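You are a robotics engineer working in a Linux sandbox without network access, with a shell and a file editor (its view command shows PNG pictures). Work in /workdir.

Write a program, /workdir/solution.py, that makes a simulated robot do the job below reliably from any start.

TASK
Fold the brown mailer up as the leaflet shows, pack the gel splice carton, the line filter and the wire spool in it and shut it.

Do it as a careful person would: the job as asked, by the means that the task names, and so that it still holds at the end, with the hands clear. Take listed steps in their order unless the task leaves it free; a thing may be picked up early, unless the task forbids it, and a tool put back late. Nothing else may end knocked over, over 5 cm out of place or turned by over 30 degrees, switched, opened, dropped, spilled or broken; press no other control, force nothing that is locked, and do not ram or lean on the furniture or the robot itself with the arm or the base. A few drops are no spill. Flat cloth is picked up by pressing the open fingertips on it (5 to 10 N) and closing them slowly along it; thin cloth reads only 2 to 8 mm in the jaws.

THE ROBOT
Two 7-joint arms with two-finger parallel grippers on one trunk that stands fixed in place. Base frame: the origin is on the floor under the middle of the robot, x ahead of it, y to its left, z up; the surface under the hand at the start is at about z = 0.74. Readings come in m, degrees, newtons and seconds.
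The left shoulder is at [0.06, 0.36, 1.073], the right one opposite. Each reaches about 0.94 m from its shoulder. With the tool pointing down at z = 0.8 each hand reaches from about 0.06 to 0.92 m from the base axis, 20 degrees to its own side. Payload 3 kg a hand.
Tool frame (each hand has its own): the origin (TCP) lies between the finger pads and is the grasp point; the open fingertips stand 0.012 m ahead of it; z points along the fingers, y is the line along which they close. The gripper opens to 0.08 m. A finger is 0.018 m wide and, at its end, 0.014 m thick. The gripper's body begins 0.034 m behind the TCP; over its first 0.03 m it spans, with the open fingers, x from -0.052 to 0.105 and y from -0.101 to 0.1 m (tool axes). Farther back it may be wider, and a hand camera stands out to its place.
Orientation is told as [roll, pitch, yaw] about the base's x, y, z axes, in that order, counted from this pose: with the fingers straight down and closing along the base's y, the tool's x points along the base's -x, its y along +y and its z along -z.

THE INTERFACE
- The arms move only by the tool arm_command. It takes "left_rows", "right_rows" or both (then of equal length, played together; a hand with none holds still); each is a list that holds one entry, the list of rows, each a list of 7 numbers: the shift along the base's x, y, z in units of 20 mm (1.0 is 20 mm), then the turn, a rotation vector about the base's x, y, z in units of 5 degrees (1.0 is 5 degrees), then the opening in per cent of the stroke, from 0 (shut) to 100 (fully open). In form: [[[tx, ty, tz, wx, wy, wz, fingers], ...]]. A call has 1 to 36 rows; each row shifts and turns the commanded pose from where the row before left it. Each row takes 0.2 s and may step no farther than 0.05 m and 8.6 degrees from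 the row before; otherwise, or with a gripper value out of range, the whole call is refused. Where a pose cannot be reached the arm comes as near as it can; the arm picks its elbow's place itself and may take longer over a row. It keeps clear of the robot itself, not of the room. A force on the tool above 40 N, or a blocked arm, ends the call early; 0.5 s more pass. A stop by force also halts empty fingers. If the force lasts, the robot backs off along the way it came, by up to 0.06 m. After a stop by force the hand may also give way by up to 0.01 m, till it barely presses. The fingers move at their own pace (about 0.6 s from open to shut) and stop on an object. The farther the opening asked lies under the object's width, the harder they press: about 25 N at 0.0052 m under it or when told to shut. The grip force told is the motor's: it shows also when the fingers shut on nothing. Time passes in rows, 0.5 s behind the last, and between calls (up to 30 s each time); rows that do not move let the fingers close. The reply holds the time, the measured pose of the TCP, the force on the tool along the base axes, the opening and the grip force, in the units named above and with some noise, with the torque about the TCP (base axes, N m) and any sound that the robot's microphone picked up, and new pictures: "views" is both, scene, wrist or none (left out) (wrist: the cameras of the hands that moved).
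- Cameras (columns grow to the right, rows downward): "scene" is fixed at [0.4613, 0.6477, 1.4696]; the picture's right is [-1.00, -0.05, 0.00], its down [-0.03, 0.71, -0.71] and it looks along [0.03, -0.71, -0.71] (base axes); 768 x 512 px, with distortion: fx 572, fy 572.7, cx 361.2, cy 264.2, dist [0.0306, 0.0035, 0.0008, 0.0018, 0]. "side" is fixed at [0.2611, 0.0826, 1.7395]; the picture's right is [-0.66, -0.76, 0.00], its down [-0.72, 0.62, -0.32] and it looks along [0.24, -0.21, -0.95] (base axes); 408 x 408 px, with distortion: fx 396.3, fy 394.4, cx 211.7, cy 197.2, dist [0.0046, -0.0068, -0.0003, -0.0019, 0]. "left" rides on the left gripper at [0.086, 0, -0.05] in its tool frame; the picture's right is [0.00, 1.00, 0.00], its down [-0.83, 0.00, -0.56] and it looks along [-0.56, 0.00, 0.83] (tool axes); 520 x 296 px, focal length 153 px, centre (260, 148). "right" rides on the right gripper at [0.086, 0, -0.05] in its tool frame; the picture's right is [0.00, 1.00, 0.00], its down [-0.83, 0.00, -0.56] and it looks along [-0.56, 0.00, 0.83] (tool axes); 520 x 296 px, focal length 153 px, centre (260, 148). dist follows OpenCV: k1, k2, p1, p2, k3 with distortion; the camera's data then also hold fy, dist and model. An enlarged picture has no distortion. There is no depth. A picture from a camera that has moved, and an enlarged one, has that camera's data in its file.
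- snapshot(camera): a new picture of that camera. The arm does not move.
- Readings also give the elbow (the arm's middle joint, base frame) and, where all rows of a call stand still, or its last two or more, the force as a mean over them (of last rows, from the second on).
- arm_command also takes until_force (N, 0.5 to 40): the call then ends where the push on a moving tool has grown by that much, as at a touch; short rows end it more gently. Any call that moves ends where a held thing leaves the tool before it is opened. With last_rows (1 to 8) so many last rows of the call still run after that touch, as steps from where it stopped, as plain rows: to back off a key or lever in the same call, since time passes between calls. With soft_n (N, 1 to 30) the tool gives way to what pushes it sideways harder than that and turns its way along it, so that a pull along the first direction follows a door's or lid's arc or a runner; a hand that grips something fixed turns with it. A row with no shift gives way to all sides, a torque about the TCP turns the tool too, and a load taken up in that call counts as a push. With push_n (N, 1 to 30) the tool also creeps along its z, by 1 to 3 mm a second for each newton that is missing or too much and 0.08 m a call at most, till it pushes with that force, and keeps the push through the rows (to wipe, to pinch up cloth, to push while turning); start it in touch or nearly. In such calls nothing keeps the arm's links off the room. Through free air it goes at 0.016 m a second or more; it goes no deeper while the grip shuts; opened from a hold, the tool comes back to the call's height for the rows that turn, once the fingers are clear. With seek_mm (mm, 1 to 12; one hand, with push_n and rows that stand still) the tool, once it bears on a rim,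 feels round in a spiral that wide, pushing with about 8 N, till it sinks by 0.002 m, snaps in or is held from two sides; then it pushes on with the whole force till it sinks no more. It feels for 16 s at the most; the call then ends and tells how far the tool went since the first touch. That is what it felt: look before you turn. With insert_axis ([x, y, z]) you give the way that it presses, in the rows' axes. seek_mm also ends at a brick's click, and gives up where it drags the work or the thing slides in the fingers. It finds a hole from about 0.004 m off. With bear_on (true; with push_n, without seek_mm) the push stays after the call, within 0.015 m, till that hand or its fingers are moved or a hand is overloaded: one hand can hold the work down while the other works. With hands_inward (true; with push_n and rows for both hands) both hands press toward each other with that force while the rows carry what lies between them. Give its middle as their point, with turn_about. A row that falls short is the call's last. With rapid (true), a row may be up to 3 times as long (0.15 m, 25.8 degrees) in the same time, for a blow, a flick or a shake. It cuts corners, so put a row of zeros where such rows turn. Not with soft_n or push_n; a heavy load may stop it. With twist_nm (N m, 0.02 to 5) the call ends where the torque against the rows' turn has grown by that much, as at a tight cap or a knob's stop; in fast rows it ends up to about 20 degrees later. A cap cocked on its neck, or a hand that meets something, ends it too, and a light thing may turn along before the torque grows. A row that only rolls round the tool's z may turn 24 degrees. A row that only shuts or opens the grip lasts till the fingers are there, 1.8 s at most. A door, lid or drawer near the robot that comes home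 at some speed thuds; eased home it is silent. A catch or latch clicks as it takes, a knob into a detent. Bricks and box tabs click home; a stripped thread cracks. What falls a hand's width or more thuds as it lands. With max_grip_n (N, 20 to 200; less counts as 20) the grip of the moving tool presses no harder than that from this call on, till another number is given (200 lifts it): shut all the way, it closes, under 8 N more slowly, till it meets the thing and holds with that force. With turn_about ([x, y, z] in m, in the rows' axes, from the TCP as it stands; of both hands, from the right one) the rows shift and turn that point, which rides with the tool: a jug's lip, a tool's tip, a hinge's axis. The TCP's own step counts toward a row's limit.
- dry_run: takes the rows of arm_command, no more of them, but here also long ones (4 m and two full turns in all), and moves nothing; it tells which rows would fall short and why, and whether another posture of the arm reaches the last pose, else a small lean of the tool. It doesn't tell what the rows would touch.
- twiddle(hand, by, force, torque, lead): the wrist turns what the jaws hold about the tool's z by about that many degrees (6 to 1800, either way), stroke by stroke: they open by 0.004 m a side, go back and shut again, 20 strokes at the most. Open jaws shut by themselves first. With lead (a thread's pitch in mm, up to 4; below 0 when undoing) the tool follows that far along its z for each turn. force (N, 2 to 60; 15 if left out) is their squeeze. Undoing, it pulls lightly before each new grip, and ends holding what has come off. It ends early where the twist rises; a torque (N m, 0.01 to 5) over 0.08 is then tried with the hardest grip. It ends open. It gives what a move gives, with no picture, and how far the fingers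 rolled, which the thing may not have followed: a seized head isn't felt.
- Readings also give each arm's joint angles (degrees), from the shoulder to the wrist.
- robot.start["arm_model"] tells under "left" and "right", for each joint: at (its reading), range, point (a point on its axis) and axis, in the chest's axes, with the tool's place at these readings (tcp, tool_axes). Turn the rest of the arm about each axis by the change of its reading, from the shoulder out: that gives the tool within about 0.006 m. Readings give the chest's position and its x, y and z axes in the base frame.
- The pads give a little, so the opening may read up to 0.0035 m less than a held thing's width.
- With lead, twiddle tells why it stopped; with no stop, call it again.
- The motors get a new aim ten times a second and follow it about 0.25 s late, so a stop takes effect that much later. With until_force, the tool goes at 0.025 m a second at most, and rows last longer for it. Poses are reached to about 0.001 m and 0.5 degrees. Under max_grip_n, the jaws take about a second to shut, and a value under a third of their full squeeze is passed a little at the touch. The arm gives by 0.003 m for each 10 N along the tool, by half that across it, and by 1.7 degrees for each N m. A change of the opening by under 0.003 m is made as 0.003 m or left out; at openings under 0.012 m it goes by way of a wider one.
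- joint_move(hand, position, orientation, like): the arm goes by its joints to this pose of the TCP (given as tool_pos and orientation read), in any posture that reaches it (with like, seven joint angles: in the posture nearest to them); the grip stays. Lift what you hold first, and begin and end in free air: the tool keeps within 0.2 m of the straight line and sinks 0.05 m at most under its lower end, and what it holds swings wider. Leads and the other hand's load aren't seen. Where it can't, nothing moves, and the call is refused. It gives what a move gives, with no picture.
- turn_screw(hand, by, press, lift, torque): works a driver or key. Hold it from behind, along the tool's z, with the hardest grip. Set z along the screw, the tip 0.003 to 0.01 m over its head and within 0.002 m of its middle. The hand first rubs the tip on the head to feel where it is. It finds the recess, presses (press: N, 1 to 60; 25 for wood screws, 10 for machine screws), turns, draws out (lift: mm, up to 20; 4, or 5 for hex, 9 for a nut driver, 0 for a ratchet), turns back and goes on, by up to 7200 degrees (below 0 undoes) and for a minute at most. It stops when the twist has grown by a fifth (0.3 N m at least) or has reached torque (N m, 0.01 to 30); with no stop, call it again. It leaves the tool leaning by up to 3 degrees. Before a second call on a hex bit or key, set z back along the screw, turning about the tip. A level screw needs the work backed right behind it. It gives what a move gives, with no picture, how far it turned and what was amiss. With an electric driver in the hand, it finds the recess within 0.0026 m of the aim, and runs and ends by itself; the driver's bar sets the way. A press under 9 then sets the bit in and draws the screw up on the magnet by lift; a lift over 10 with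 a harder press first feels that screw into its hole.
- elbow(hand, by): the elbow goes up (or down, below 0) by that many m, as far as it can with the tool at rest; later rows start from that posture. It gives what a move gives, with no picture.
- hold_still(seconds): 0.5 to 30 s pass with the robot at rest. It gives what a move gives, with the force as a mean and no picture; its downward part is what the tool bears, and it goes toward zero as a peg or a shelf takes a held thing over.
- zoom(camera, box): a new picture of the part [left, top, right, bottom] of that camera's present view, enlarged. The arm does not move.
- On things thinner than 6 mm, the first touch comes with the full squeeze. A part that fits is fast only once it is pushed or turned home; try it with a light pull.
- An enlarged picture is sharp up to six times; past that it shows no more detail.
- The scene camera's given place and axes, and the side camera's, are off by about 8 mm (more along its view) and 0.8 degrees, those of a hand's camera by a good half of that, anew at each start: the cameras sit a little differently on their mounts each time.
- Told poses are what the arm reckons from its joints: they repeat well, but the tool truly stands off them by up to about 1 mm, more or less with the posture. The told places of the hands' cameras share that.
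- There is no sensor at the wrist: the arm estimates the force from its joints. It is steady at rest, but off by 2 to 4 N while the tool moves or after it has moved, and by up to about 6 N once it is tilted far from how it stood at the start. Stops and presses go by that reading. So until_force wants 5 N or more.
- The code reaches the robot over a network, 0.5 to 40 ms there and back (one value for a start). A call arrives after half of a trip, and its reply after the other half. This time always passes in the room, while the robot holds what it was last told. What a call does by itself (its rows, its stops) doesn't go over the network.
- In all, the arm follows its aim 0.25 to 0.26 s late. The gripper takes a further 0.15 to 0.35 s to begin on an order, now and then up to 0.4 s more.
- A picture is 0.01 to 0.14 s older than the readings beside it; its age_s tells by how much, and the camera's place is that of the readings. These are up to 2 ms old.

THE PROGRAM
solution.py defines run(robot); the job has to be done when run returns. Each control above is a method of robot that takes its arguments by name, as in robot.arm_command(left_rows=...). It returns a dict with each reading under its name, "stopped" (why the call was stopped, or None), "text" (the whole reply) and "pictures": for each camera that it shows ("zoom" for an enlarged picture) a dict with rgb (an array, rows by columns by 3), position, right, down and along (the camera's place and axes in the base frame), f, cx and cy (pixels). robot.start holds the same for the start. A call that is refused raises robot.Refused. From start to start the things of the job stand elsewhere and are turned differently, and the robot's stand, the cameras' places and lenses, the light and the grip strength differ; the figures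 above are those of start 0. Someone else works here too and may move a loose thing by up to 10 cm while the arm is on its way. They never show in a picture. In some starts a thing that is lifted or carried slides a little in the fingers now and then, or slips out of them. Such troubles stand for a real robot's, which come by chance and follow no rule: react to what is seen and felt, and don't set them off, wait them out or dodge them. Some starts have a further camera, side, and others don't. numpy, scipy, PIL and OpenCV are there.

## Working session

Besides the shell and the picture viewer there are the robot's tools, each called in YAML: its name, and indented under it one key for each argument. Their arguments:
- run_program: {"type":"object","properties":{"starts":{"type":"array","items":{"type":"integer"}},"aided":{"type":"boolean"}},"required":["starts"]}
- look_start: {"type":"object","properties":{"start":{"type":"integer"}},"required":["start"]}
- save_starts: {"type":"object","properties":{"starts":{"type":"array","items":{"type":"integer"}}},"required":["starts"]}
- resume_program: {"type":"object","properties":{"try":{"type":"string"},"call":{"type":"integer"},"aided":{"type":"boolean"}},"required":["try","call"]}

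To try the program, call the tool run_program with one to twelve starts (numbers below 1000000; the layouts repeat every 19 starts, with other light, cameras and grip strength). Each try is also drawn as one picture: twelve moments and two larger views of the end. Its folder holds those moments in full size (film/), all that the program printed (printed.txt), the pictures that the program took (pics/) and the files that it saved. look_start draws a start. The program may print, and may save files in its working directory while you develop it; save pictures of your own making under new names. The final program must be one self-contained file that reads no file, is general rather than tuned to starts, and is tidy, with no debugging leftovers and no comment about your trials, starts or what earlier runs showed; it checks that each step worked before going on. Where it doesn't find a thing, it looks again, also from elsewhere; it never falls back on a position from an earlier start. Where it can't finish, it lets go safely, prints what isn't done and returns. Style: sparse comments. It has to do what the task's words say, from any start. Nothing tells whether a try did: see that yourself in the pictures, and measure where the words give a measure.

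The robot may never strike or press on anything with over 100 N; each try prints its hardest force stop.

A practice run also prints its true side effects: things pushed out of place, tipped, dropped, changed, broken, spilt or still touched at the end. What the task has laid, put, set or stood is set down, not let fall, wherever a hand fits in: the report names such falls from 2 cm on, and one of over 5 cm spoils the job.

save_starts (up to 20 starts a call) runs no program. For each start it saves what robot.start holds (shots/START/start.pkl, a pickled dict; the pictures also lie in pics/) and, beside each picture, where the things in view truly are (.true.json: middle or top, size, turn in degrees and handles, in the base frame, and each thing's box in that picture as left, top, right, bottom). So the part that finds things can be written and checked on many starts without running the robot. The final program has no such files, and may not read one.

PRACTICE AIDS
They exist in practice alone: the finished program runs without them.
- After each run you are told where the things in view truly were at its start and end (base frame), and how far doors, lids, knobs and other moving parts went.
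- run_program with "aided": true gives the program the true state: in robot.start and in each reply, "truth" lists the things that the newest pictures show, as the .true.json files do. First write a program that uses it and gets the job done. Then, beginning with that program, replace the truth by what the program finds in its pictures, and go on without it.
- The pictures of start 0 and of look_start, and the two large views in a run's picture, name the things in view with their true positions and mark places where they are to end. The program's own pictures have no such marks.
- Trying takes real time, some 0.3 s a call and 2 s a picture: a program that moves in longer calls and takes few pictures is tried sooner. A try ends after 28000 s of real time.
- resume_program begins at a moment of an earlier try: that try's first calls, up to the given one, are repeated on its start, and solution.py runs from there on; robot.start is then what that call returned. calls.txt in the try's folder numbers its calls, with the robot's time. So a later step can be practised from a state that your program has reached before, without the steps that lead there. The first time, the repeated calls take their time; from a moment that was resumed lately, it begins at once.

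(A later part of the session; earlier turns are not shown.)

```bash
cd /workdir; cat src/b_vision.py src/c_look.py
```

```text
Panel = namedtuple('Panel', 'parent outward hinge outline')


def cut_blank():
    """The flat blank's panels, parents first; each folds up about a hinge that far along outward."""
    def symmetric(*half):
        return np.array([*half, *[(-x, y) for x, y in half[::-1] if x]])

    panels = {
        'base': Panel(None, None, 0, symmetric((88.3, -51.5), (88.3, 51.5))),
        'front': Panel('base', -Y, 51.5, symmetric((85, -51.5), (85, -117.7), (11.3, -117.7), (8, -109.7), (0, -106.4))),
        'back': Panel('base', Y, 51.5, symmetric((85, 51.5), (85, 118.4))),
        'lid': Panel('back', Y, 118.4, symmetric((77.1, 118.4), (77.1, 218))),
        'tuck': Panel('lid', Y, 218, symmetric((72, 218), (72, 257), (69, 268), (61, 276), (50, 278.4)))}
    ear = np.array([(85, 53.5), (127, 54), (131.8, 58.5), (131.8, 100), (106, 115.2), (85, 115.3)])
    wing = np.array([(77.1, 121), (100, 128), (120, 145.5), (134.4, 162.5), (134.4, 191), (77.1, 211)])
    for hand, s in SIDE.items():
        def strip(a, b, near, far):
            return np.array([(a, -near), (b, -far), (b, far), (a, near)])

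        for name, parent, hinge, outline in (
                ('front ear', 'front', 85, ear * [1, -1]), ('back ear', 'back', 85, ear), ('wing', 'lid', 77.1, wing),
                ('outer', 'base', 88.3, strip(88.3, 155.2, 52.5, 52.5)), ('top', hand + ' outer', 155.2, strip(155.2, 162.1, 48, 48)),
                ('inner', hand + ' top', 162.1, strip(162.1, 226.5, 48, 45.5))):
            panels[hand + ' ' + name] = Panel(parent, s * X, hinge, outline * [s, 1])
    return panels


PANELS = cut_blank()
BLANK_MIDDLE = np.array([0, 43.0, 0])
Table = namedtuple('Table', 'frame left right')
Match = namedtuple('Match', 'names points uv normals offset found')
Fit = namedtuple('Fit', 'box folds agree')
Part = namedtuple('Part', 'name length width height tint stripes')
CARTON = Part('gel splice carton', 66, 44, 17, 'blue', (('blue', -11), ('white', 19)))
FILTER = Part('line filter', 56, 36, 18, 'white', (('white', -15), ('white', 15)))
SPOOL = Part('wire spool', 50, 50, 17, 'red', (('red', -9), ('red', 9)))
PARTS = (CARTON, FILTER, SPOOL)


def panel_frames(box, folds):
    frames = {}
    for name, (parent, outward, hinge, _) in PANELS.items():
        frames[name] = frames.get(parent, box)
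        if folds.get(name):
            frames[name] = frames[name].turned(hinge * outward + 1.5 * Z, folds[name] * np.cross(outward, Z))
    return frames


def at_height(points, z):
    return np.c_[points, np.full(len(points), z)]


def along_outline(outline, spacing):
    """Evenly spaced points on a polygon, with the direction of its side at each."""
    points, ways = [], []
    for a, b in zip(outline, np.roll(outline, -1, 0)):
        n = max(1, int(np.linalg.norm(b - a) / spacing))
        points += [a + (b - a) * (i + 0.5) / n for i in range(n)]
        ways += [unit(b - a)] * n
    return np.array(points), np.array(ways)


def corners(*spans):
    return np.array(np.meshgrid(*spans), float).reshape(len(spans), -1).T


def sample(image, uv):
    """The image's values at these pixels; 0 outside it."""
    image, count = np.asarray(image, np.float32), uv[..., 0].size
    rows = np.resize(uv.astype(np.float32), (count // 1024 + 1, 1024, 2))
    values = cv2.remap(image, rows, None, cv2.INTER_LINEAR).reshape(-1, *image.shape[2:])
    return values[:count].reshape(uv.shape[:-1] + image.shape[2:])


def fill(mask, uv, value=1):
    cv2.fillPoly(mask, [np.round(8 * np.clip(uv, -9000, 9000)).astype(np.int32)], value, shift=3)


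class Eye:
    """What is learnt of a hand camera: the shift and turn that correct its told place, and how it shows the table."""

    def __init__(self):
        self.mount, self.table = np.zeros(6), None


class View:
    """A hand camera's picture, less what the fingers and the other hand hide."""
    HAND = (((-14, 14), (-66, 66), (-34, 14)), ((-54, 34), (-104, 104), (-110, -32)),
            ((0, 108), (-20, 20), (-110, -32)), ((-60, 60), (-60, 60), (-300, -100)))
    FINGER_SLOPE = 0.34

    def __init__(self, picture, eye, other=None):
        self.told = Frame(1000 * np.array(picture['position']), np.c_[picture['right'], picture['down'], picture['along']])
        self.f, self.centre = picture['f'], np.array([picture['cx'], picture['cy']]) - 0.5
        self.rgb = picture['rgb'].astype(np.float32)
        self.mount = eye.mount
        self.shape = self.rgb.shape[:2]
        self.pixels = np.dstack(np.meshgrid(np.arange(self.shape[1]), np.arange(self.shape[0])))
        self.clear = (self.pixels[..., 1] < self.centre[1] + self.FINGER_SLOPE * self.f).astype(np.uint8)
        for spans in self.HAND if other else ():
            block = Frame(other.p, other.R).point(corners(*spans))
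            if self.camera().local(block)[:, 2].min() > 5:
                fill(self.clear, cv2.convexHull(self.project(block).astype(np.float32))[:, 0], 0)
        self.unhidden = self.clear.copy()
        self.balance(eye)

    def balance(self, eye):
        """Tells each pixel's colour against the table's, which is the commonest near-grey in the picture."""
        logs = np.log(self.rgb + 8)
        mix = np.array([[1, 0, -1], [-0.5, 1, -0.5], [1 / 3, 1 / 3, 1 / 3]], np.float32)
        tones = logs @ mix.T
        spot = self.on_plane(self.pixels)
        near = tones[(self.clear > 0) & (np.abs(spot[..., 0] - 580) < 300) & (np.abs(spot[..., 1]) < 400)]
        if eye.table is None:
            eye.table = np.median(near[(np.abs(near[:, 0]) < 0.3) & (near[:, 2] > np.log(60))], 0)
        table = eye.table
        for _ in range(3):
            grey = near[(np.abs(near - table) < (0.1, 0.05, 0.4)).all(1)]
            table = np.median(grey, 0) if len(grey) > 3000 else table
        self.tones = tones - table
        warm, green, light = np.moveaxis(self.tones, 2, 0)
        self.grey = (np.abs(warm) < 0.18) & (np.abs(green) < 0.1) & (light > -0.8)
        self.card = np.clip(warm / 0.45, 0, 1) * np.clip(2 + 10 * green, 0, 1)
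        self.tints = {'red': (green < -0.2) & (warm > 0.45), 'blue': (warm < -0.42) & (light < -0.2),
                      'white': (np.abs(warm) < 0.25) & self.labelled(light.astype(np.float32))}

    def labelled(self, light):
        """A white label is lighter than the table around it; in the hand's shadow only its print shows."""
        def window(mm):
            return np.ones((max(3, int(mm * self.f / (self.told.origin[2] - TABLE)) | 1),) * 2, np.uint8)

        bare, size = (self.grey & (self.clear > 0)).astype(np.float32), window(160).shape
        around = cv2.blur(light * bare, size) / (cv2.blur(bare, size) + 0.01)
        strokes = cv2.morphologyEx(cv2.GaussianBlur(light, (0, 0), 0.7), cv2.MORPH_BLACKHAT, window(10)) > 0.1
        return (light > around + 0.08) | (cv2.dilate(strokes.astype(np.uint8), window(10)) > 0)

    def keep_to(self, table):
        """Leaves out what is not seen against the table: the floor is as brown as the card."""
        x, y, _ = np.moveaxis(table.frame.local(self.on_plane(self.pixels)), 2, 0)
        self.clear &= (y > 3) & (x < table.right - 3) & (x > table.left - 70)
        return self

    def camera(self, mount=None):
        mount = self.mount if mount is None else mount
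        return Frame(self.told.point(mount[:3]), self.told.axes @ turn(mount[3:]))

    def project(self, points, mount=None):
        p = self.camera(mount).local(points)
        return self.centre + self.f * p[..., :2] / np.maximum(p[..., 2:], 1)

    def on_plane(self, uv, height=0):
        camera = self.camera()
        slopes = (uv - self.centre) / self.f
        rays = np.concatenate([slopes, np.ones_like(slopes[..., :1])], -1) @ camera.axes.T
        return camera.origin + rays * (TABLE + height - camera.origin[2]) / np.minimum(rays[..., 2:], -1e-3)

    def silhouette(self, box, folds):
        mask = np.zeros(self.shape, np.uint8)
        for name, frame in panel_frames(box, folds).items():
            for z in (0, 1.5, 3):
                fill(mask, self.project(frame.point(at_height(PANELS[name].outline, z))))
        return mask

    def misfit(self, box, folds):
        """How many pixels speak against the mailer standing so."""
        mask = self.silhouette(box, folds)
        near = cv2.dilate(mask, np.ones((121, 121))) & self.clear
        wrong = near & np.where(mask, self.grey, self.card > 0.6)
        return int(cv2.morphologyEx(wrong.astype(np.uint8), cv2.MORPH_OPEN, np.ones((3, 3))).sum())

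    def find_steps(self, image, uv, normals, reach):
        """Along each normal: how far away the image drops most steeply, and by how much."""
        offsets = np.arange(-2 * np.ceil(reach) - 5, 2 * np.ceil(reach) + 6) / 2
        profile = sample(image, uv[:, None] + offsets[:, None] * normals[:, None])
        kernel = np.array([[1, 2, 3, 3, 0, -3, -3, -2, -1]], np.float32) / 9
        drop = cv2.filter2D(profile, -1, kernel)[:, 4:-4]
        offsets = offsets[4:-4]
        best = 1 + np.argmax((drop - 0.25 * np.abs(offsets) / reach)[:, 1:-1], 1)
        a, b, c = (drop[np.arange(len(uv)), best + i] for i in (-1, 0, 1))
        return offsets[best] + 0.25 * np.clip((a - c) / np.minimum(a - 2 * b + c, -1e-6), -2, 2), b

    def match_outline(self, box, folds, reach):
        """Pairs the points of the mailer's outline that should show against the table with the edges seen."""
        frames, mask = panel_frames(box, folds), self.silhouette(box, folds)
        names, points, uv, ways = [], [], [], []
        for name, panel in PANELS.items():
            flat, way = along_outline(panel.outline, 5)
            faces = [at_height(flat, z) for z in (0, 3)]
            low, high = (self.project(frames[name].point(face)) for face in faces)
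            side = self.project(frames[name].point(faces[0] + at_height(way, 0))) - low
            normal = side[:, ::-1] * [1, -1] / np.linalg.norm(side, axis=1, keepdims=True).clip(1e-9)
            for n in (normal, -normal):
                upper = (((high - low) * n).sum(1) > 0)[:, None]
                names += [name] * len(flat)
                points.append(np.where(upper, faces[1], faces[0]))
                uv.append(np.where(upper, high, low))
                ways.append(n)
        names, points, uv, normals = np.array(names), np.vstack(points), np.vstack(uv), np.vstack(ways)
        beyond = uv[:, None] + np.array([1.5, 3, 4.5])[:, None] * normals[:, None]
        keep = (sample(mask, beyond).max(1) < 0.5) & (sample(mask, uv - 2 * normals) > 0.5)
        keep &= (sample(self.clear, uv - 3 * normals) > 0.99) & (sample(self.clear, beyond[:, 2]) > 0.99)
        names, points, uv, normals = names[keep], points[keep], uv[keep], normals[keep]
        if not keep.any():
            raise Trouble('the mailer is not in view')
        scale = self.f / np.linalg.norm(box.origin - self.told.origin)
        offset, drop = self.find_steps(self.card, uv, normals, max(2, reach * scale))
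        return Match(names, points, uv + offset[:, None] * normals, normals / scale, offset / scale, drop > 0.35)


def fit_mailer(views, box, folds, loose=None, calibrate=False, reaches=(20, 14, 9, 6, 4, 3)):
    """Moves the mailer, its loose folds (name: spread) and perhaps the camera's mount till the outline lies on the edges seen."""
    loose = loose or {}
    spread = np.array([100, 100, 50, *loose.values(), *([4, 4, 4, 0.5, 0.5, 0.5] if calibrate else [])], float)

    def state(v):
        moved = Frame(box.point([v[0], v[1], 0]), box.axes @ turn(v[2] * Z))
        return moved, {**folds, **{n: folds.get(n, 0) + d for n, d in zip(loose, v[3:])}}, v[-6:] if calibrate else None

    def errors(v, matches):
        moved, bent, mount = state(v)
        frames = panel_frames(moved, bent)
        origins, axes = (np.array([getattr(f, key) for f in frames.values()]) for key in ('origin', 'axes'))
        out = []
        for view, (index, m) in zip(views, matches):
            points = origins[index] + np.einsum('nij,nj->ni', axes[index], m.points)
            out.append(((view.project(points, mount) - m.uv) * m.normals).sum(1)[m.found])
        return np.concatenate(out)

    v = np.zeros(len(spread))
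    for reach in reaches:
        matches = [view.match_outline(*state(v)[:2], reach) for view in views]
        matches = [(np.array([list(PANELS).index(n) for n in m.names]), m) for m in matches]
        for _ in range(3):
            e = errors(v, matches)
            slopes = np.array([errors(v + 0.01 * d, matches) - e for d in np.eye(len(v))]).T / 0.01
            weight = 0.2 / (1 + (4 * e / reach) ** 2)
            v -= np.linalg.solve(slopes.T * weight @ slopes + np.diag(spread ** -2), slopes.T * weight @ e + v / spread ** 2)
        if calibrate:
            views[0].mount[:] = v[-6:]
    moved, bent, _ = state(v)
    matches = [view.match_outline(moved, bent, 4) for view in views]
    return Fit(moved, bent, np.concatenate([m.found & (np.abs(m.offset) < 2.5) for m in matches]).mean())


def seen(views, images, points):
    """The mean of the views' images at these points; 0 where none of them sees the point."""
    total = count = 0
    for view, image in zip(views, images):
        value, clear = np.moveaxis(sample(np.dstack([image, view.clear]), view.project(points)), -1, 0)
        total, count = total + value * (clear > 0.99), count + (clear > 0.99)
    return total / np.maximum(count, 1)


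def scan(score, centre, radius, step, yaws):
    """The best frame, and its score, among a grid of places and turns."""
    places = centre + at_height(corners(*[np.arange(-radius, radius + 1, step)] * 2), 0)
    scores = np.array([score(places[:, None], turn(yaw * Z)) for yaw in yaws])
    i, j = np.unravel_index(scores.argmax(), scores.shape)
    return Frame(places[j], turn(yaws[i] * Z)), scores[i, j]


def find_table(views):
    """The bare table top: a frame on its front edge with y away from the robot, and its two ends."""
    cells = np.dstack(np.broadcast_arrays(*np.meshgrid(np.arange(150, 900, 4), np.arange(-700, 700, 4)), TABLE))
    grey = (seen(views, [v.grey for v in views], cells) > 0.6).astype(np.uint8)
    grey = cv2.morphologyEx(grey, cv2.MORPH_OPEN, np.ones((5, 5)))
    rows = np.flatnonzero(grey.any(1))
    if len(rows) < 60:
        raise Trouble('the table is not in view')
    x, y, _ = cells[rows, grey[rows].argmax(1)].T
    lines = corners(np.arange(150, 550, 2), np.arange(-0.3, 0.3, 0.005))
    a, b = lines[(np.abs(x - lines[:, :1] - lines[:, 1:] * y) < 4).sum(1).argmax()]
    frame = fit_edge(views, Frame.on_table(a, 0, -90 - np.degrees(np.arctan(b))))
    x, y, _ = frame.local(cells[grey > 0]).T
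    count, bins = np.histogram(x[(y > 10) & (y < 330)], np.arange(-700, 700, 8))
    return Table(frame, *bins[np.flatnonzero(count > 0.3 * count.max())[[0, -1]] + (0, 1)])


def fit_edge(views, frame):
    line = at_height(corners(np.arange(-450, 450, 5), [0]), 0)
    for reach in (4, 2):
        found = []
        for view in views:
            uv, inner = (view.project(frame.point(line + d)) for d in (0, Y))
            normals = (uv - inner) / np.linalg.norm(uv - inner, axis=1, keepdims=True).clip(1e-9)
            offset, drop = view.find_steps(view.grey, uv, normals, reach)
            keep = (drop > 0.7) & (sample(view.clear, uv + 5 * normals) * sample(view.clear, uv - 5 * normals) > 0.99)
            found.append(frame.local(view.on_plane(uv + offset[:, None] * normals))[keep])
        x, y, _ = np.vstack(found).T
        if len(x) < 20 or np.ptp(x) < 300:
            break
        a, b = least_squares(lambda v: v[0] + v[1] * x - y, (0, 0), loss='cauchy').x
        frame = Frame(frame.point(a * Y), frame.axes @ turn(np.degrees(np.arctan(b)) * Z))
    return frame


def search_mailer(views, guess, folds, radius, swing):
    """Roughly where the mailer, so folded, covers the brown in the views and leaves the rest free."""
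    inside, outside = [], []
    for name, frame in panel_frames(guess, folds).items():
        outline = PANELS[name].outline
        points, ways = along_outline(outline, 40)
        out = 12 * ways[:, ::-1] * [1, -1] * np.sign(cv2.contourArea(outline.astype(np.float32), True))
        inside.append(frame.point(at_height(points - out, 1.5)))
        outside.append(frame.point(at_height(points + out, 1.5)))
    inside, outside = np.vstack(inside), np.vstack(outside)
    if folds:
        rim = sample(views[0].silhouette(guess, folds), views[0].project(outside)) == 0
    else:
        rim = np.array([not covered(guess.local(p)) for p in outside])
    points = guess.local(np.vstack([inside[rim], outside[rim]])) - BLANK_MIDDLE
    votes = [np.sign(view.card - 0.45) for view in views]

    def score(places, R):
        return seen(views, votes, places + points @ R.T) @ np.repeat([1, -1], rim.sum())

    middle, _ = scan(score, guess.point(BLANK_MIDDLE), radius, 14, guess.yaw + np.arange(-swing, swing + 1, 7.5))
    middle, _ = scan(score, middle.origin, 16, 4, middle.yaw + np.arange(-8, 9, 2))
    return Frame(middle.point(-BLANK_MIDDLE), middle.axes)


def covered(point):
    return any(cv2.pointPolygonTest(p.outline.astype(np.float32), tuple(point[:2]), False) >= 0 for p in PANELS.values())


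def top_outline(part, grow=0):
    if part is SPOOL:
        angles = np.arange(0, 360, 15)
        return at_height((part.width / 2 + grow) * np.c_[cos(angles), sin(angles)], part.height)
    points, ways = along_outline(corners((-0.5, 0.5), (-0.5, 0.5))[[0, 1, 3, 2]] * [part.length, part.width], 7)
    return at_height(points + grow * ways[:, ::-1] * [1, -1], part.height)


def shows(view, part, places, R):
    """The share of the part's colours that is seen on its top, if it lies so."""
    lines = [(tint, at_height(corners(np.linspace(-0.3, 0.3, 9) * part.length * (0.7 if part is SPOOL else 1), [y]), part.height))
             for tint, y in part.stripes]
    return np.mean([sample(view.tints[tint], view.project(places + line @ R.T)).mean(-1) for tint, line in lines], 0)


def find_part(views, part, allowed, centre, radius):
    """The frame under a part's middle, x along its length, and how well the part fits there."""
    images = [view.tints[part.tint] for view in views]
    disc = at_height(corners(*[np.arange(-15, 16, 6)] * 2), part.height)
    ring = top_outline(SPOOL, 25)
    places = centre + at_height(corners(*[np.arange(-radius, radius + 1, 5)] * 2), 0)
    inside, around = (seen(views, images, places[:, None] + points).mean(1) for points in (disc, ring))
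    share = (inside - around) * allowed(places)
    found = [(None, 0)]
    while share.max() > 0.3 and len(found) < 5:
        rough = places[share.argmax()]
        view = max(views, key=lambda v: (sample(v.clear, v.project(rough + ring)).mean().round(1), -np.linalg.norm(v.told.origin - rough)))
        found.append(fit_part(view, part, rough))
        share *= np.linalg.norm(places - rough, axis=1) > 40
    return max(found, key=lambda f: f[1])


def fit_part(view, part, rough):
    blur = max(1.5, 1.2 * np.linalg.norm(view.told.origin - rough) / view.f)
    inner, outer = (top_outline(part, d - 5.5 * (part is SPOOL)) for d in (-blur, blur))

    def outline(places, R):
        a, b = (sample(view.tones, view.project(places + points @ R.T)) for points in (inner, outer))
        step = {CARTON: np.linalg.norm(a - b, axis=2), FILTER: (a - b)[..., 2], SPOOL: (a - b)[..., 0]}[part]
        return (step / (np.abs(step) + 0.25)).mean(1) + 0.25 * shows(view, part, places, R)

    turns = {CARTON: 360, FILTER: 180, SPOOL: 0}[part]
    place, _ = scan(outline, rough, 20, 2, np.arange(0, turns + 1, 5))
    return scan(outline, place.origin, 3, 0.75, place.yaw + (np.arange(-5, 6) if turns else np.zeros(1)))


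class Looker:
    """Keeps track of the table, the mailer and the parts."""
    ZOOM = [110, 0, 410, 200]

    def __init__(self, robot):
        self.robot, self.arms = robot, Arms(robot)
        self.eyes = {hand: Eye() for hand in HANDS}
        self.table = self.box = None
        self.folds, self.places = {}, {}

    def done(self, fold):
        return self.folds.get(fold, 0) > 60

    def view(self, hand):
        picture = self.robot.zoom(camera=hand, box=self.ZOOM)['pictures']['zoom']
        view = View(picture, self.eyes[hand], self.arms.measured(OTHER[hand]))
        return view.keep_to(self.table) if self.table else view

    def level(self, hand, at):
        return Frame(at, self.table.frame.axes).side(hand)

    def rest(self, hand):
        at = self.box.point(BLANK_MIDDLE)
        return self.level(hand, [max(at[0], 440), *at[1:]]).pose((310, -63, 240), Z, X - Y)

    def over(self, hand, pose):
        """Takes the hand above the pose by a way that stays high."""
        aim, high = self.arms.aim[hand], TABLE + 240
        way = [shifted(aim, (high - aim.p[2]) * Z), shifted(pose, (high - pose.p[2]) * Z)]
        self.arms.travel({hand: [*way, pose] if self.folds and np.linalg.norm((aim.p - pose.p)[:2]) > 60 else [pose]})

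    def retire(self, hand):
        rest = self.rest(hand)
        if np.linalg.norm(self.arms.aim[hand].p - rest.p) > 30:
            self.over(hand, rest)
        if self.arms.drift(hand) > 12:
            self.arms.set_posture(hand, rest)

    def use(self, hand):
        self.retire(OTHER[hand])
        if self.arms.drift(hand) > 40:
            self.retire(hand)

    def look(self, hand, at, bearing, height=260, gap=None):
        """Bearing 0 looks from the robot's side, 90 from the hand's own side."""
        toward = blend(-Y, X, bearing)
        self.arms.travel({hand: [self.level(hand, at).pose((0.6 * height - 56) * toward + height * Z, Z, toward, gap)]})
        return self.view(hand)

    def survey(self):
        """Finds the table, the blank and the parts, and learns each camera's mount from three views of the blank."""
        for x in (500, 440, 560):
            self.table = None
            self.arms.travel({h: [Frame.on_table(x, 0, -90).side(h).pose((180, 0, 440), blend(Z, Y, 15), -Y, 80)] for h in HANDS})
            wide = {hand: self.view(hand) for hand in HANDS}
            views = list(wide.values())
            self.table = table = find_table(views)
            middle = Frame(table.frame.point(((table.left + table.right) / 2, 180, 0)), table.frame.axes)
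            self.box = search_mailer([view.keep_to(table) for view in views], middle, {}, 240, 180)
            if all(self.calibrate(hand, wide[hand]) for hand in HANDS):
                for view in views:
                    view.clear = view.unhidden.copy()
                self.table = find_table(views)
                return [view.keep_to(self.table) for view in views]
        raise Trouble('the flat blank is not found')

    def calibrate(self, hand, wide):
        self.arms.travel({OTHER[hand]: [self.rest(OTHER[hand])]})
        views = [wide] + [self.look(hand, self.box.point(BLANK_MIDDLE), bearing) for bearing in (-20, 100)]
        fit = fit_mailer(views, self.box, {}, calibrate=True)
        if fit.agree < 0.85:
            self.eyes[hand].mount[:] = 0
            return False
        self.box = fit.box
        return True

    def read(self, view, made):
        """The mailer as the view shows it; the folds just made may have sprung back."""
        def fit_from(box, folds):
            return fit_mailer([view], box, folds, {name: 6 for name, angle in folds.items() if angle % 90})

        folds = {**self.folds, **made}
        fit = fit_from(self.box, folds)
        if fit.agree < 0.8:
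            rough = search_mailer([view], self.box, folds, 140, 45 if folds else 180)
            fit = max(fit, fit_from(rough, folds), key=lambda f: f.agree)
        for name in made:
            trials = [{**fit.folds, name: angle} for angle in np.linspace(self.folds.get(name, 0), made[name], 6)[:-1]]
            best = min(trials, key=lambda trial: view.misfit(fit.box, trial))
            if view.misfit(fit.box, best) < 0.8 * view.misfit(fit.box, fit.folds) - 60:
                fit = fit_from(fit.box, best)
        return fit

    def locate(self, hand, bearings=(90, 50, 125), made=None):
        """Measures where the mailer stands and how its folds are set; returns the view."""
        at = self.box.point(40 * Z if self.done('back') else BLANK_MIDDLE)
        for bearing in bearings:
            view = self.look(hand, at, bearing)
            fit = self.read(view, made or {})
            if fit.agree >= 0.65:
                self.box, self.folds = fit.box, {name: angle for name, angle in fit.folds.items() if angle}
                return view
        raise Trouble('the mailer does not look as it should')

    def expect(self, hand, made):
        self.locate(hand, made=made)
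        for name, angle in made.items():
            if self.folds.get(name, 0) < angle - 12:
                raise Trouble('the %s fold does not hold' % name)

    def sees_inside(self, part, hand):
        """The filter shows only as a gap in the brown of its side of the floor."""
        floor = at_height(corners(np.arange(-72, -12 if part is FILTER else 72, 2), np.arange(-44, 45, 2)), 20)
        for bearings in ((90, 50), (70, 50), (110, 125)):
            view = self.locate(hand, bearings)
            mask = view.card < 0.5 if part is FILTER else view.tints[part.tint]
            if 4 * sample(mask, view.project(self.box.point(floor))).sum() > 500:
                return True
        return False

    def allowed(self, part):
        """Where on the table the part may be looked for."""
        def test(points):
            x, y, _ = self.table.frame.local(points).T
            free = (y > 5) & (y < 450) & (x > self.table.left - 40) & (x < self.table.right)
            if self.done('back'):
                free &= (np.abs(self.box.local(points)[:, :2]) > (100, 62)).any(1)
            if part is FILTER and CARTON in self.places:
                free &= np.linalg.norm(points - self.places[CARTON].origin, axis=1) > 36
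            return free
        return test

    def spot(self, part, views, near=None):
        """Notes where the views show the part, and tells whether they do."""
        centre, radius = (self.table.frame.point(220 * Y), 500) if near is None else (near, 130)
        place, fit = find_part(views, part, self.allowed(part), centre, radius)
        if fit > 0.7:
            self.places[part] = place
        return fit > 0.7

    def seek(self, part):
        """Looks the whole table over for the part."""
        for y, x in ((120, 250), (330, 250), (220, 60)):
            for hand in HANDS[::1 if part is SPOOL else -1]:
                self.use(hand)
                view = self.look(hand, self.level(hand, self.table.frame.origin).point((x, y, 0)), 60)
                if self.spot(part, [view]):
                    return
        raise Trouble('the %s is not found' % part.name)
```

```bash
cd /workdir; dev/lg 73 start33 | sed -n 1,110p | cut -c1-260
```

```text
runs/073_start33
13 spot gel splice carton [593.8 -246.1] 0.93 [-0.2 -0.1]
13 spot line filter [364.8 -258.1] 0.89 [-0.2 1.9]
13 spot wire spool [487.8 261.1] 0.98 [0.8 -0.9]
table (-332, 404) 235.8 (1+101j) 150.0
## 14 find the mailer and the parts -> 0 t24
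16 spot line filter [364.5 -259.1] 0.82 [-0.5 0.9]
27 spot line filter [485.6 -358.4] 0.83 [-0.4 -0.4]
park line filter [259.1 128.9] [358.2 250. ]
29 seen [ 7.3 137.5] -27.1 a0.98 m0 err [-1.1 -1.4] -0.2
push left (-139+291j) (10+92j) -2
39 seen [23.8 92.3] -2.6 a0.98 m57 err [-0.1 0.1] -0.6
   ! 43 row 8 (right hand): the force on the tool changed by as much as
49 seen [12.5 97.1] -2.0 a0.97 m67 err [-1.5 -0.1] -0.0
   ! 52 row 7 (right hand): the force on the tool changed by as much as
   ! 54 row 2 (right hand): the force on the tool passed its limit at 4
PRINT raise the front wall: a hand ran into something ['front:1371', 'place_blank:1009', 'drag:1035', 'go:180', 'move:175']
59 seen [11.8 96.8] -1.9 a0.98 m1272 err [-2.1 -0.5] 0.1
   ! 62 row 8 (right hand): the force on the tool changed by as much as
   ! 64 row 4 (right hand): the force on the tool passed its limit at 4
PRINT raise the front wall: a hand ran into something ['front:1371', 'place_blank:1009', 'drag:1035', 'go:180', 'move:175']
69 seen [9. 97.1] -1.7 a0.98 m1273 err [-1.9 -1.2] 0.3
   ! 72 row 8 (right hand): the force on the tool changed by as much as
   ! 74 row 4 (right hand): the force on the tool passed its limit at 4
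PRINT raise the front wall: a hand ran into something ['front:1371', 'place_blank:1009', 'drag:1035', 'go:180', 'move:175']
79 seen [6.5 98.5] -1.5 a0.98 m1241 err [-1.4 -0.7] 0.4
joint_move 81 left [17.4, -32.9, -4.4, 164.9, -3.3, 48.1, -29.2] [-7.4, -36.4, 95.7, 160.5, 62.1, 30.0, 29.6]
   ! 85 row 5 (right hand): the force on the tool changed by as much as
joint_move 95 left [-15.0, -37.4, 27.9, 165.0, 21.7, 51.4, -51.1] [7.1, -33.8, 3.5, 165.5, 2.9, 48.4, -37.1]
101 seen [ 6.6 101.8] -2.7 a0.98 m1304 err [-0.3 -0.4] 0.2 front=84/84
## 102 raise the front wall -> 1 t188
108 seen [-1.3 148.7] 0.2 a0.98 m3946 err [-1.2 -0.5] 0.2 front=85/84
129 seen [-4.7 147.8] 0.4 a0.98 m3860 err [-2.6 -0.4] 0.4 front=84/83 RBE=91/90 RFE=92/93
## 130 fold in the right ears -> 2 t245
136 seen [ 4. 149.2] -0.3 a0.98 m4015 err [0.1 -0. ] -0.4 front=84/84
157 seen [ 8.2 148.3] -0.6 a0.98 m3873 err [0.3 0.1] -0.6 front=83/83 LBE=91/88 LFE=91/91
## 158 fold in the left ears -> 3 t302
165 seen [ 1.2 149.1] -0.2 a0.98 m4054 err [0.3 -0.1] -0.3 front=83/83
joint_move 176 right [-9.1, -35.9, 19.7, 165.8, 15.3, 49.6, -47.9] [6.1, -34.2, 3.0, 165.8, 2.1, 48.4, -37.9]
179 seen [-1.5 144.2] 0.5 a0.96 m140 err [-2.4 -0. ] 0.4 front=86/85 back=88/89 lid=-11/-12 RO=15 RW=2/1
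## 180 raise the back wall -> 4 t342
   ! 197 row 3 (right hand): the held thing left the tool; the commanded
   ! 197 heard: click
joint_move 209 left [-14.2, -36.8, 25.3, 165.1, 19.6, 50.4, -51.3] [6.2, -34.1, 2.6, 165.8, 2.2, 48.1, -38.2]
joint_move 215 right [52.7, -46.1, -46.9, 163.2, -38.1, 59.0, -6.9] [6.7, -34.3, 2.8, 166.0, 2.3, 48.0, -37.7]
218 seen [-3. 139.4] 0.2 a0.97 m0 err [-2.9 -0.8] 0.2 front=90 back=85 lid=1/-1 RW=2/1
## 219 lock the right side -> 5 t406
225 seen [ 0.6 139.6] -0.2 a0.98 m42 err [0.6 -0.6] -0.2 front=89/88 back=87/87 lid=-0/-1 RW=-1/1
   ! 248 row 3 (left hand): the held thing left the tool; the commanded 
   ! 248 heard: click
joint_move 265 left [52.9, -46.7, -47.6, 163.3, -38.8, 58.8, -6.8] [6.5, -34.0, 3.0, 165.7, 2.0, 48.2, -37.2]
268 seen [ 1.8 141.1] -0.1 a0.98 m32 err [0.9 -0.1] -0.2 front=90/89 back=88 lid=-0/-1 RW=-1/0
## 269 lock the left side -> 6 t486
272 spot gel splice carton [593.8 -245.9] 0.91 [-0.2 0.1]
286 seen [-1.7 141.2] -0.2 a0.98 m365 err [-2.6 -0. ] -0.2 front=90 back=88/89 lid=0/-1 RW=1/0 g[28 1 11]0
## 287 pack the gel splice carton -> 7 t516
289 spot line filter [485.6 -358.1] 0.82 [-0.4 -0.1]
296 spot line filter [537.3 -343.1] 0.79 [-0.7 -0.1]
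298 spot line filter [537.1 -342.9] 0.83 [-0.9 0.1]
joint_move 311 right [23.3, -34.8, -16.0, 165.4, -12.0, 49.2, -27.1] [6.6, -34.1, 2.8, 165.9, 2.4, 48.1, -37.7]
314 seen [-2. 140.9] -0.2 a0.99 m1045 err [-2.9 -0.3] -0.3 front=91 back=88/89 lid=1/-1 RW=1/0 g[28 1 11]0 l[-24 2 12]0
## 315 pack the line filter -> 8 t556
318 spot wire spool [486.5 261.9] 1.01 [-0.5 -0.1]
joint_move 331 left [20.3, -34.9, -13.3, 165.7, -9.9, 48.9, -29.2] [6.2, -34.0, 2.8, 165.7, 2.1, 48.3, -38.0]
334 seen [ 1.6 141.5] 0.0 a0.99 m703 err [0.7 0.3] -0.0 front=90 back=88/89 lid=0/-1 RW=0/0 g[24 1 11]0 l[-28 2 12]0 w[18 -7 28]-34
## 335 pack the wire spool -> 9 t587
337 seen [ 1.7 141. ] -0.1 a0.98 m707 err [0.8 -0.2] -0.1 front=90 back=88/89 lid=-0/-1 RW=-1/0 g[24 1 11]0 l[-28 2 12]0 w[18 -7 28]-34
357 seen [-2. 141.6] -0.6 a0.99 m539 err [-2.9 0.4] -0.6 front=90 back=90/90 lid=-2/-1 RW=95/92 g[27 2 11]1 l[-24 1 12]1 w[22 -6 28]-33
## 358 fold in the right wing -> 10 t634
360 seen [-1.5 142. ] -0.6 a0.99 m541 err [-2.4 0.8] -0.7 front=90 back=90/90 lid=-2/-1 RW=94/92 g[26 1 11]1 l[-25 1 12]1 w[22 -7 28]-33
383 seen [ 0.7 147.4] -0.4 a0.99 m267 err [0.8 -0.8] -0.4 front=90/90 back=91 lid=1/2 RW=90/92 LW=95/97 tuck=45/46 g[23 1 11]-1 l[-28 1 12]0 w[17 -7 28]-35
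## 384 fold in the left wing -> 11 t690
   ! 388 row 9 (right hand): the force on the tool changed by as much as
   ! 395 row 6 (left hand): the held thing left the tool; the commanded 
   ! 400 row 6 (left hand): the force on the tool changed by as much as 
415 seen [-2.8 141.6] 2.2 a1.00 m0 err [1.3 -0.7] 0.2 front=90/89 back=92/91 lid=86/92 RW=90 LW=95/97 tuck=90/88 g[24 1 11]-0 l[-28 1 12]1 w[17 -7 28]-34
## 416 shut the lid -> 12 t754
DONE
```

```bash
cd /workdir; ls runs/073_start33 | head -20; sed -n 38,66p runs/073_start33/calls.txt | cut -c1-420; cat dev/lg; cat dev/mk
```

```text
calls.txt
film
film.png
joints.txt
log.txt
pics
printed.txt
solution.py
state014.txt
state102.txt
state130.txt
state158.txt
state180.txt
state219.txt
state269.txt
state287.txt
state315.txt
state335.txt
state358.txt
state384.txt
38 65.3 s arm_command
39 65.4 s zoom
40 68.0 s arm_command
41 70.8 s arm_command
42 71.7 s arm_command
43 74.0 s arm_command
44 76.1 s arm_command
45 78.5 s arm_command
46 79.4 s arm_command
47 80.4 s hold_still
48 82.3 s arm_command
49 82.4 s zoom
50 84.2 s arm_command
51 85.2 s arm_command
52 87.1 s arm_command
53 89.3 s arm_command
54 90.1 s arm_command
55 91.2 s arm_command
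56 92.3 s hold_still
57 94.6 s arm_command
58 96.4 s arm_command
59 96.4 s zoom
60 99.9 s arm_command
61 101.0 s arm_command
62 103.2 s arm_command
63 105.3 s arm_command
64 106.6 s arm_command
65 107.7 s arm_command
66 108.8 s hold_still
#!/bin/bash
cd /workdir; if [ -z "$1" ] || [ "$1" = - ]; then d=$(ls -d runs/* | tail -1); else d=$(ls -d runs/$(printf %03d $1)_*$2 | head -1); fi; echo $d; cat $d/log.txt; echo
#!/bin/bash
# mk FIRST LAST [run call]
cd /workdir; S=None; [ -n "$3" ] && S=$(cat runs/$(printf %03d $3)_*${5}/state$(printf %03d $4).txt)
(cat src/[a-f]_*.py dev/hook.py ${EXP:+dev/exp.py}; echo "FIRST,LAST=$1,$2"; echo "STATE=$S"; echo "TRACE=${TRACE:-None}") > solution.py; python3 -m py_compile solution.py 2>&1 | cut -c1-200 && python3 dev/names.py
```

```bash
cd /workdir; sed -n 40,60p runs/073_start33/joints.txt | cut -c1-300; grep -n "^4[0-9] \|^5[0-9] " runs/073_start33/log.txt | cut -c1-400 | head -40; ls dev
```

```text
(53, ['drag', 'press', 'lean_on', 'insist', 'go', 'move'], [17.4, -32.9, -4.4, 164.9, -3.4, 48.1, -29.2], [21.5, 28.8, 20.7, 139.8, -37.6, 16.2, 78.2])
(54, ['attempt', 'front', 'place_blank', 'drag', 'go', 'move'], [17.4, -32.9, -4.4, 164.9, -3.4, 48.1, -29.2], [21.3, 28.8, 20.9, 139.8, -37.4, 16.3, 77.9])
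(55, ['run', 'attempt', 'recover', 'release', 'go', 'move'], [17.4, -32.9, -4.4, 164.9, -3.3, 48.1, -29.2], [13.1, 19.0, 31.4, 143.4, -26.3, 22.3, 69.5])
(57, ['recover', 'release', 'retire', 'over', 'travel', 'move'], [17.4, -33.0, -4.4, 164.9, -3.3, 48.1, -29.2], [-4.6, -35.3, 12.3, 166.1, 9.6, 48.8, -46.1])
(58, ['attempt', 'recover', 'locate', 'look', 'travel', 'move'], [17.4, -32.9, -4.3, 164.9, -3.4, 48.1, -29.1], [14.6, -21.8, 23.6, 151.2, 11.3, 49.4, -60.9])
(60, ['attempt', 'front', 'place_blank', 'drag', 'travel', 'move'], [17.4, -32.9, -4.4, 164.9, -3.4, 48.1, -29.1], [22.3, 23.2, 21.6, 142.3, -28.6, 17.8, 71.8])
(61, ['attempt', 'front', 'place_blank', 'drag', 'go', 'move'], [17.4, -32.9, -4.4, 164.9, -3.4, 48.1, -29.2], [23.6, 26.8, 19.4, 141.0, -33.5, 15.9, 75.5])
(62, ['front', 'place_blank', 'drag', 'press', 'go', 'move'], [17.4, -32.9, -4.4, 164.9, -3.4, 48.1, -29.2], [24.6, 28.1, 18.1, 140.3, -34.4, 15.2, 76.2])
(63, ['drag', 'press', 'lean_on', 'insist', 'go', 'move'], [17.4, -32.9, -4.4, 164.9, -3.4, 48.1, -29.2], [24.7, 28.1, 18.1, 140.3, -34.4, 15.1, 76.3])
(64, ['attempt', 'front', 'place_blank', 'drag', 'go', 'move'], [17.4, -32.9, -4.4, 164.9, -3.4, 48.1, -29.2], [24.5, 28.6, 18.8, 139.4, -34.1, 15.9, 75.1])
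(65, ['run', 'attempt', 'recover', 'release', 'go', 'move'], [17.4, -32.9, -4.4, 164.9, -3.3, 48.1, -29.2], [16.9, 18.8, 28.6, 142.7, -23.8, 22.4, 67.2])
(67, ['recover', 'release', 'retire', 'over', 'travel', 'move'], [17.4, -32.9, -4.4, 164.9, -3.3, 48.1, -29.2], [-1.8, -35.2, 9.4, 166.2, 7.3, 48.7, -44.1])
(68, ['attempt', 'recover', 'locate', 'look', 'travel', 'move'], [17.3, -33.0, -4.3, 164.9, -3.4, 48.1, -29.1], [17.7, -21.2, 20.6, 151.1, 9.7, 49.3, -59.4])
(70, ['attempt', 'front', 'place_blank', 'drag', 'travel', 'move'], [17.4, -32.9, -4.4, 164.9, -3.4, 48.1, -29.2], [25.5, 23.1, 19.3, 142.1, -25.7, 17.6, 69.7])
(71, ['attempt', 'front', 'place_blank', 'drag', 'go', 'move'], [17.4, -32.9, -4.4, 164.9, -3.4, 48.1, -29.1], [28.0, 26.3, 16.2, 141.0, -28.3, 15.3, 71.6])
(72, ['front', 'place_blank', 'drag', 'press', 'go', 'move'], [17.4, -32.9, -4.4, 164.9, -3.4, 48.1, -29.2], [28.9, 27.6, 15.1, 140.4, -29.1, 14.5, 72.3])
(73, ['drag', 'press', 'lean_on', 'insist', 'go', 'move'], [17.4, -32.9, -4.4, 164.9, -3.4, 48.1, -29.2], [29.0, 27.6, 15.0, 140.4, -29.1, 14.4, 72.3])
(74, ['attempt', 'front', 'place_blank', 'drag', 'go', 'move'], [17.4, -32.9, -4.4, 164.9, -3.4, 48.1, -29.2], [28.9, 28.2, 15.6, 139.3, -28.9, 15.3, 71.2])
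(75, ['run', 'attempt', 'recover', 'release', 'go', 'move'], [17.4, -32.9, -4.4, 164.9, -3.3, 48.1, -29.2], [22.4, 18.3, 23.9, 142.4, -20.2, 22.0, 64.6])
(77, ['recover', 'release', 'retire', 'over', 'travel', 'move'], [17.4, -32.9, -4.4, 164.9, -3.3, 48.1, -29.2], [2.8, -34.6, 4.8, 166.0, 4.0, 48.4, -40.7])
(78, ['attempt', 'recover', 'locate', 'look', 'travel', 'move'], [17.3, -32.9, -4.4, 164.9, -3.4, 48.1, -29.2], [24.3, -20.0, 14.1, 150.6, 6.6, 49.3, -56.7])
13:49 seen [12.5 97.1] -2.0 a0.97 m67 err [-1.5 -0.1] -0.0
17:59 seen [11.8 96.8] -1.9 a0.98 m1272 err [-2.1 -0.5] 0.1
aid.py
e1.py
e10.py
e11.py
e12.py
e13.py
e14.py
e2.py
e3.py
e4.py
e5.py
e6.py
e7.py
e8.py
e9.py
ed.py
exp.py
fs.py
fs2.py
geo.py
hook.py
k1.py
k2.py
k3.py
k4.py
k5.py
kin.py
ksim.py
layouts.py
leaf.py
lg
lib0.py
main.py
marks
mk
names.py
s1.py
s2.py
s3.py
sheet.py
sum
t1.py
t2.py
t3.py
t4.py
t5.py
t6.py
t8.py
t9.py
topview.py
v.py
v1.py
```

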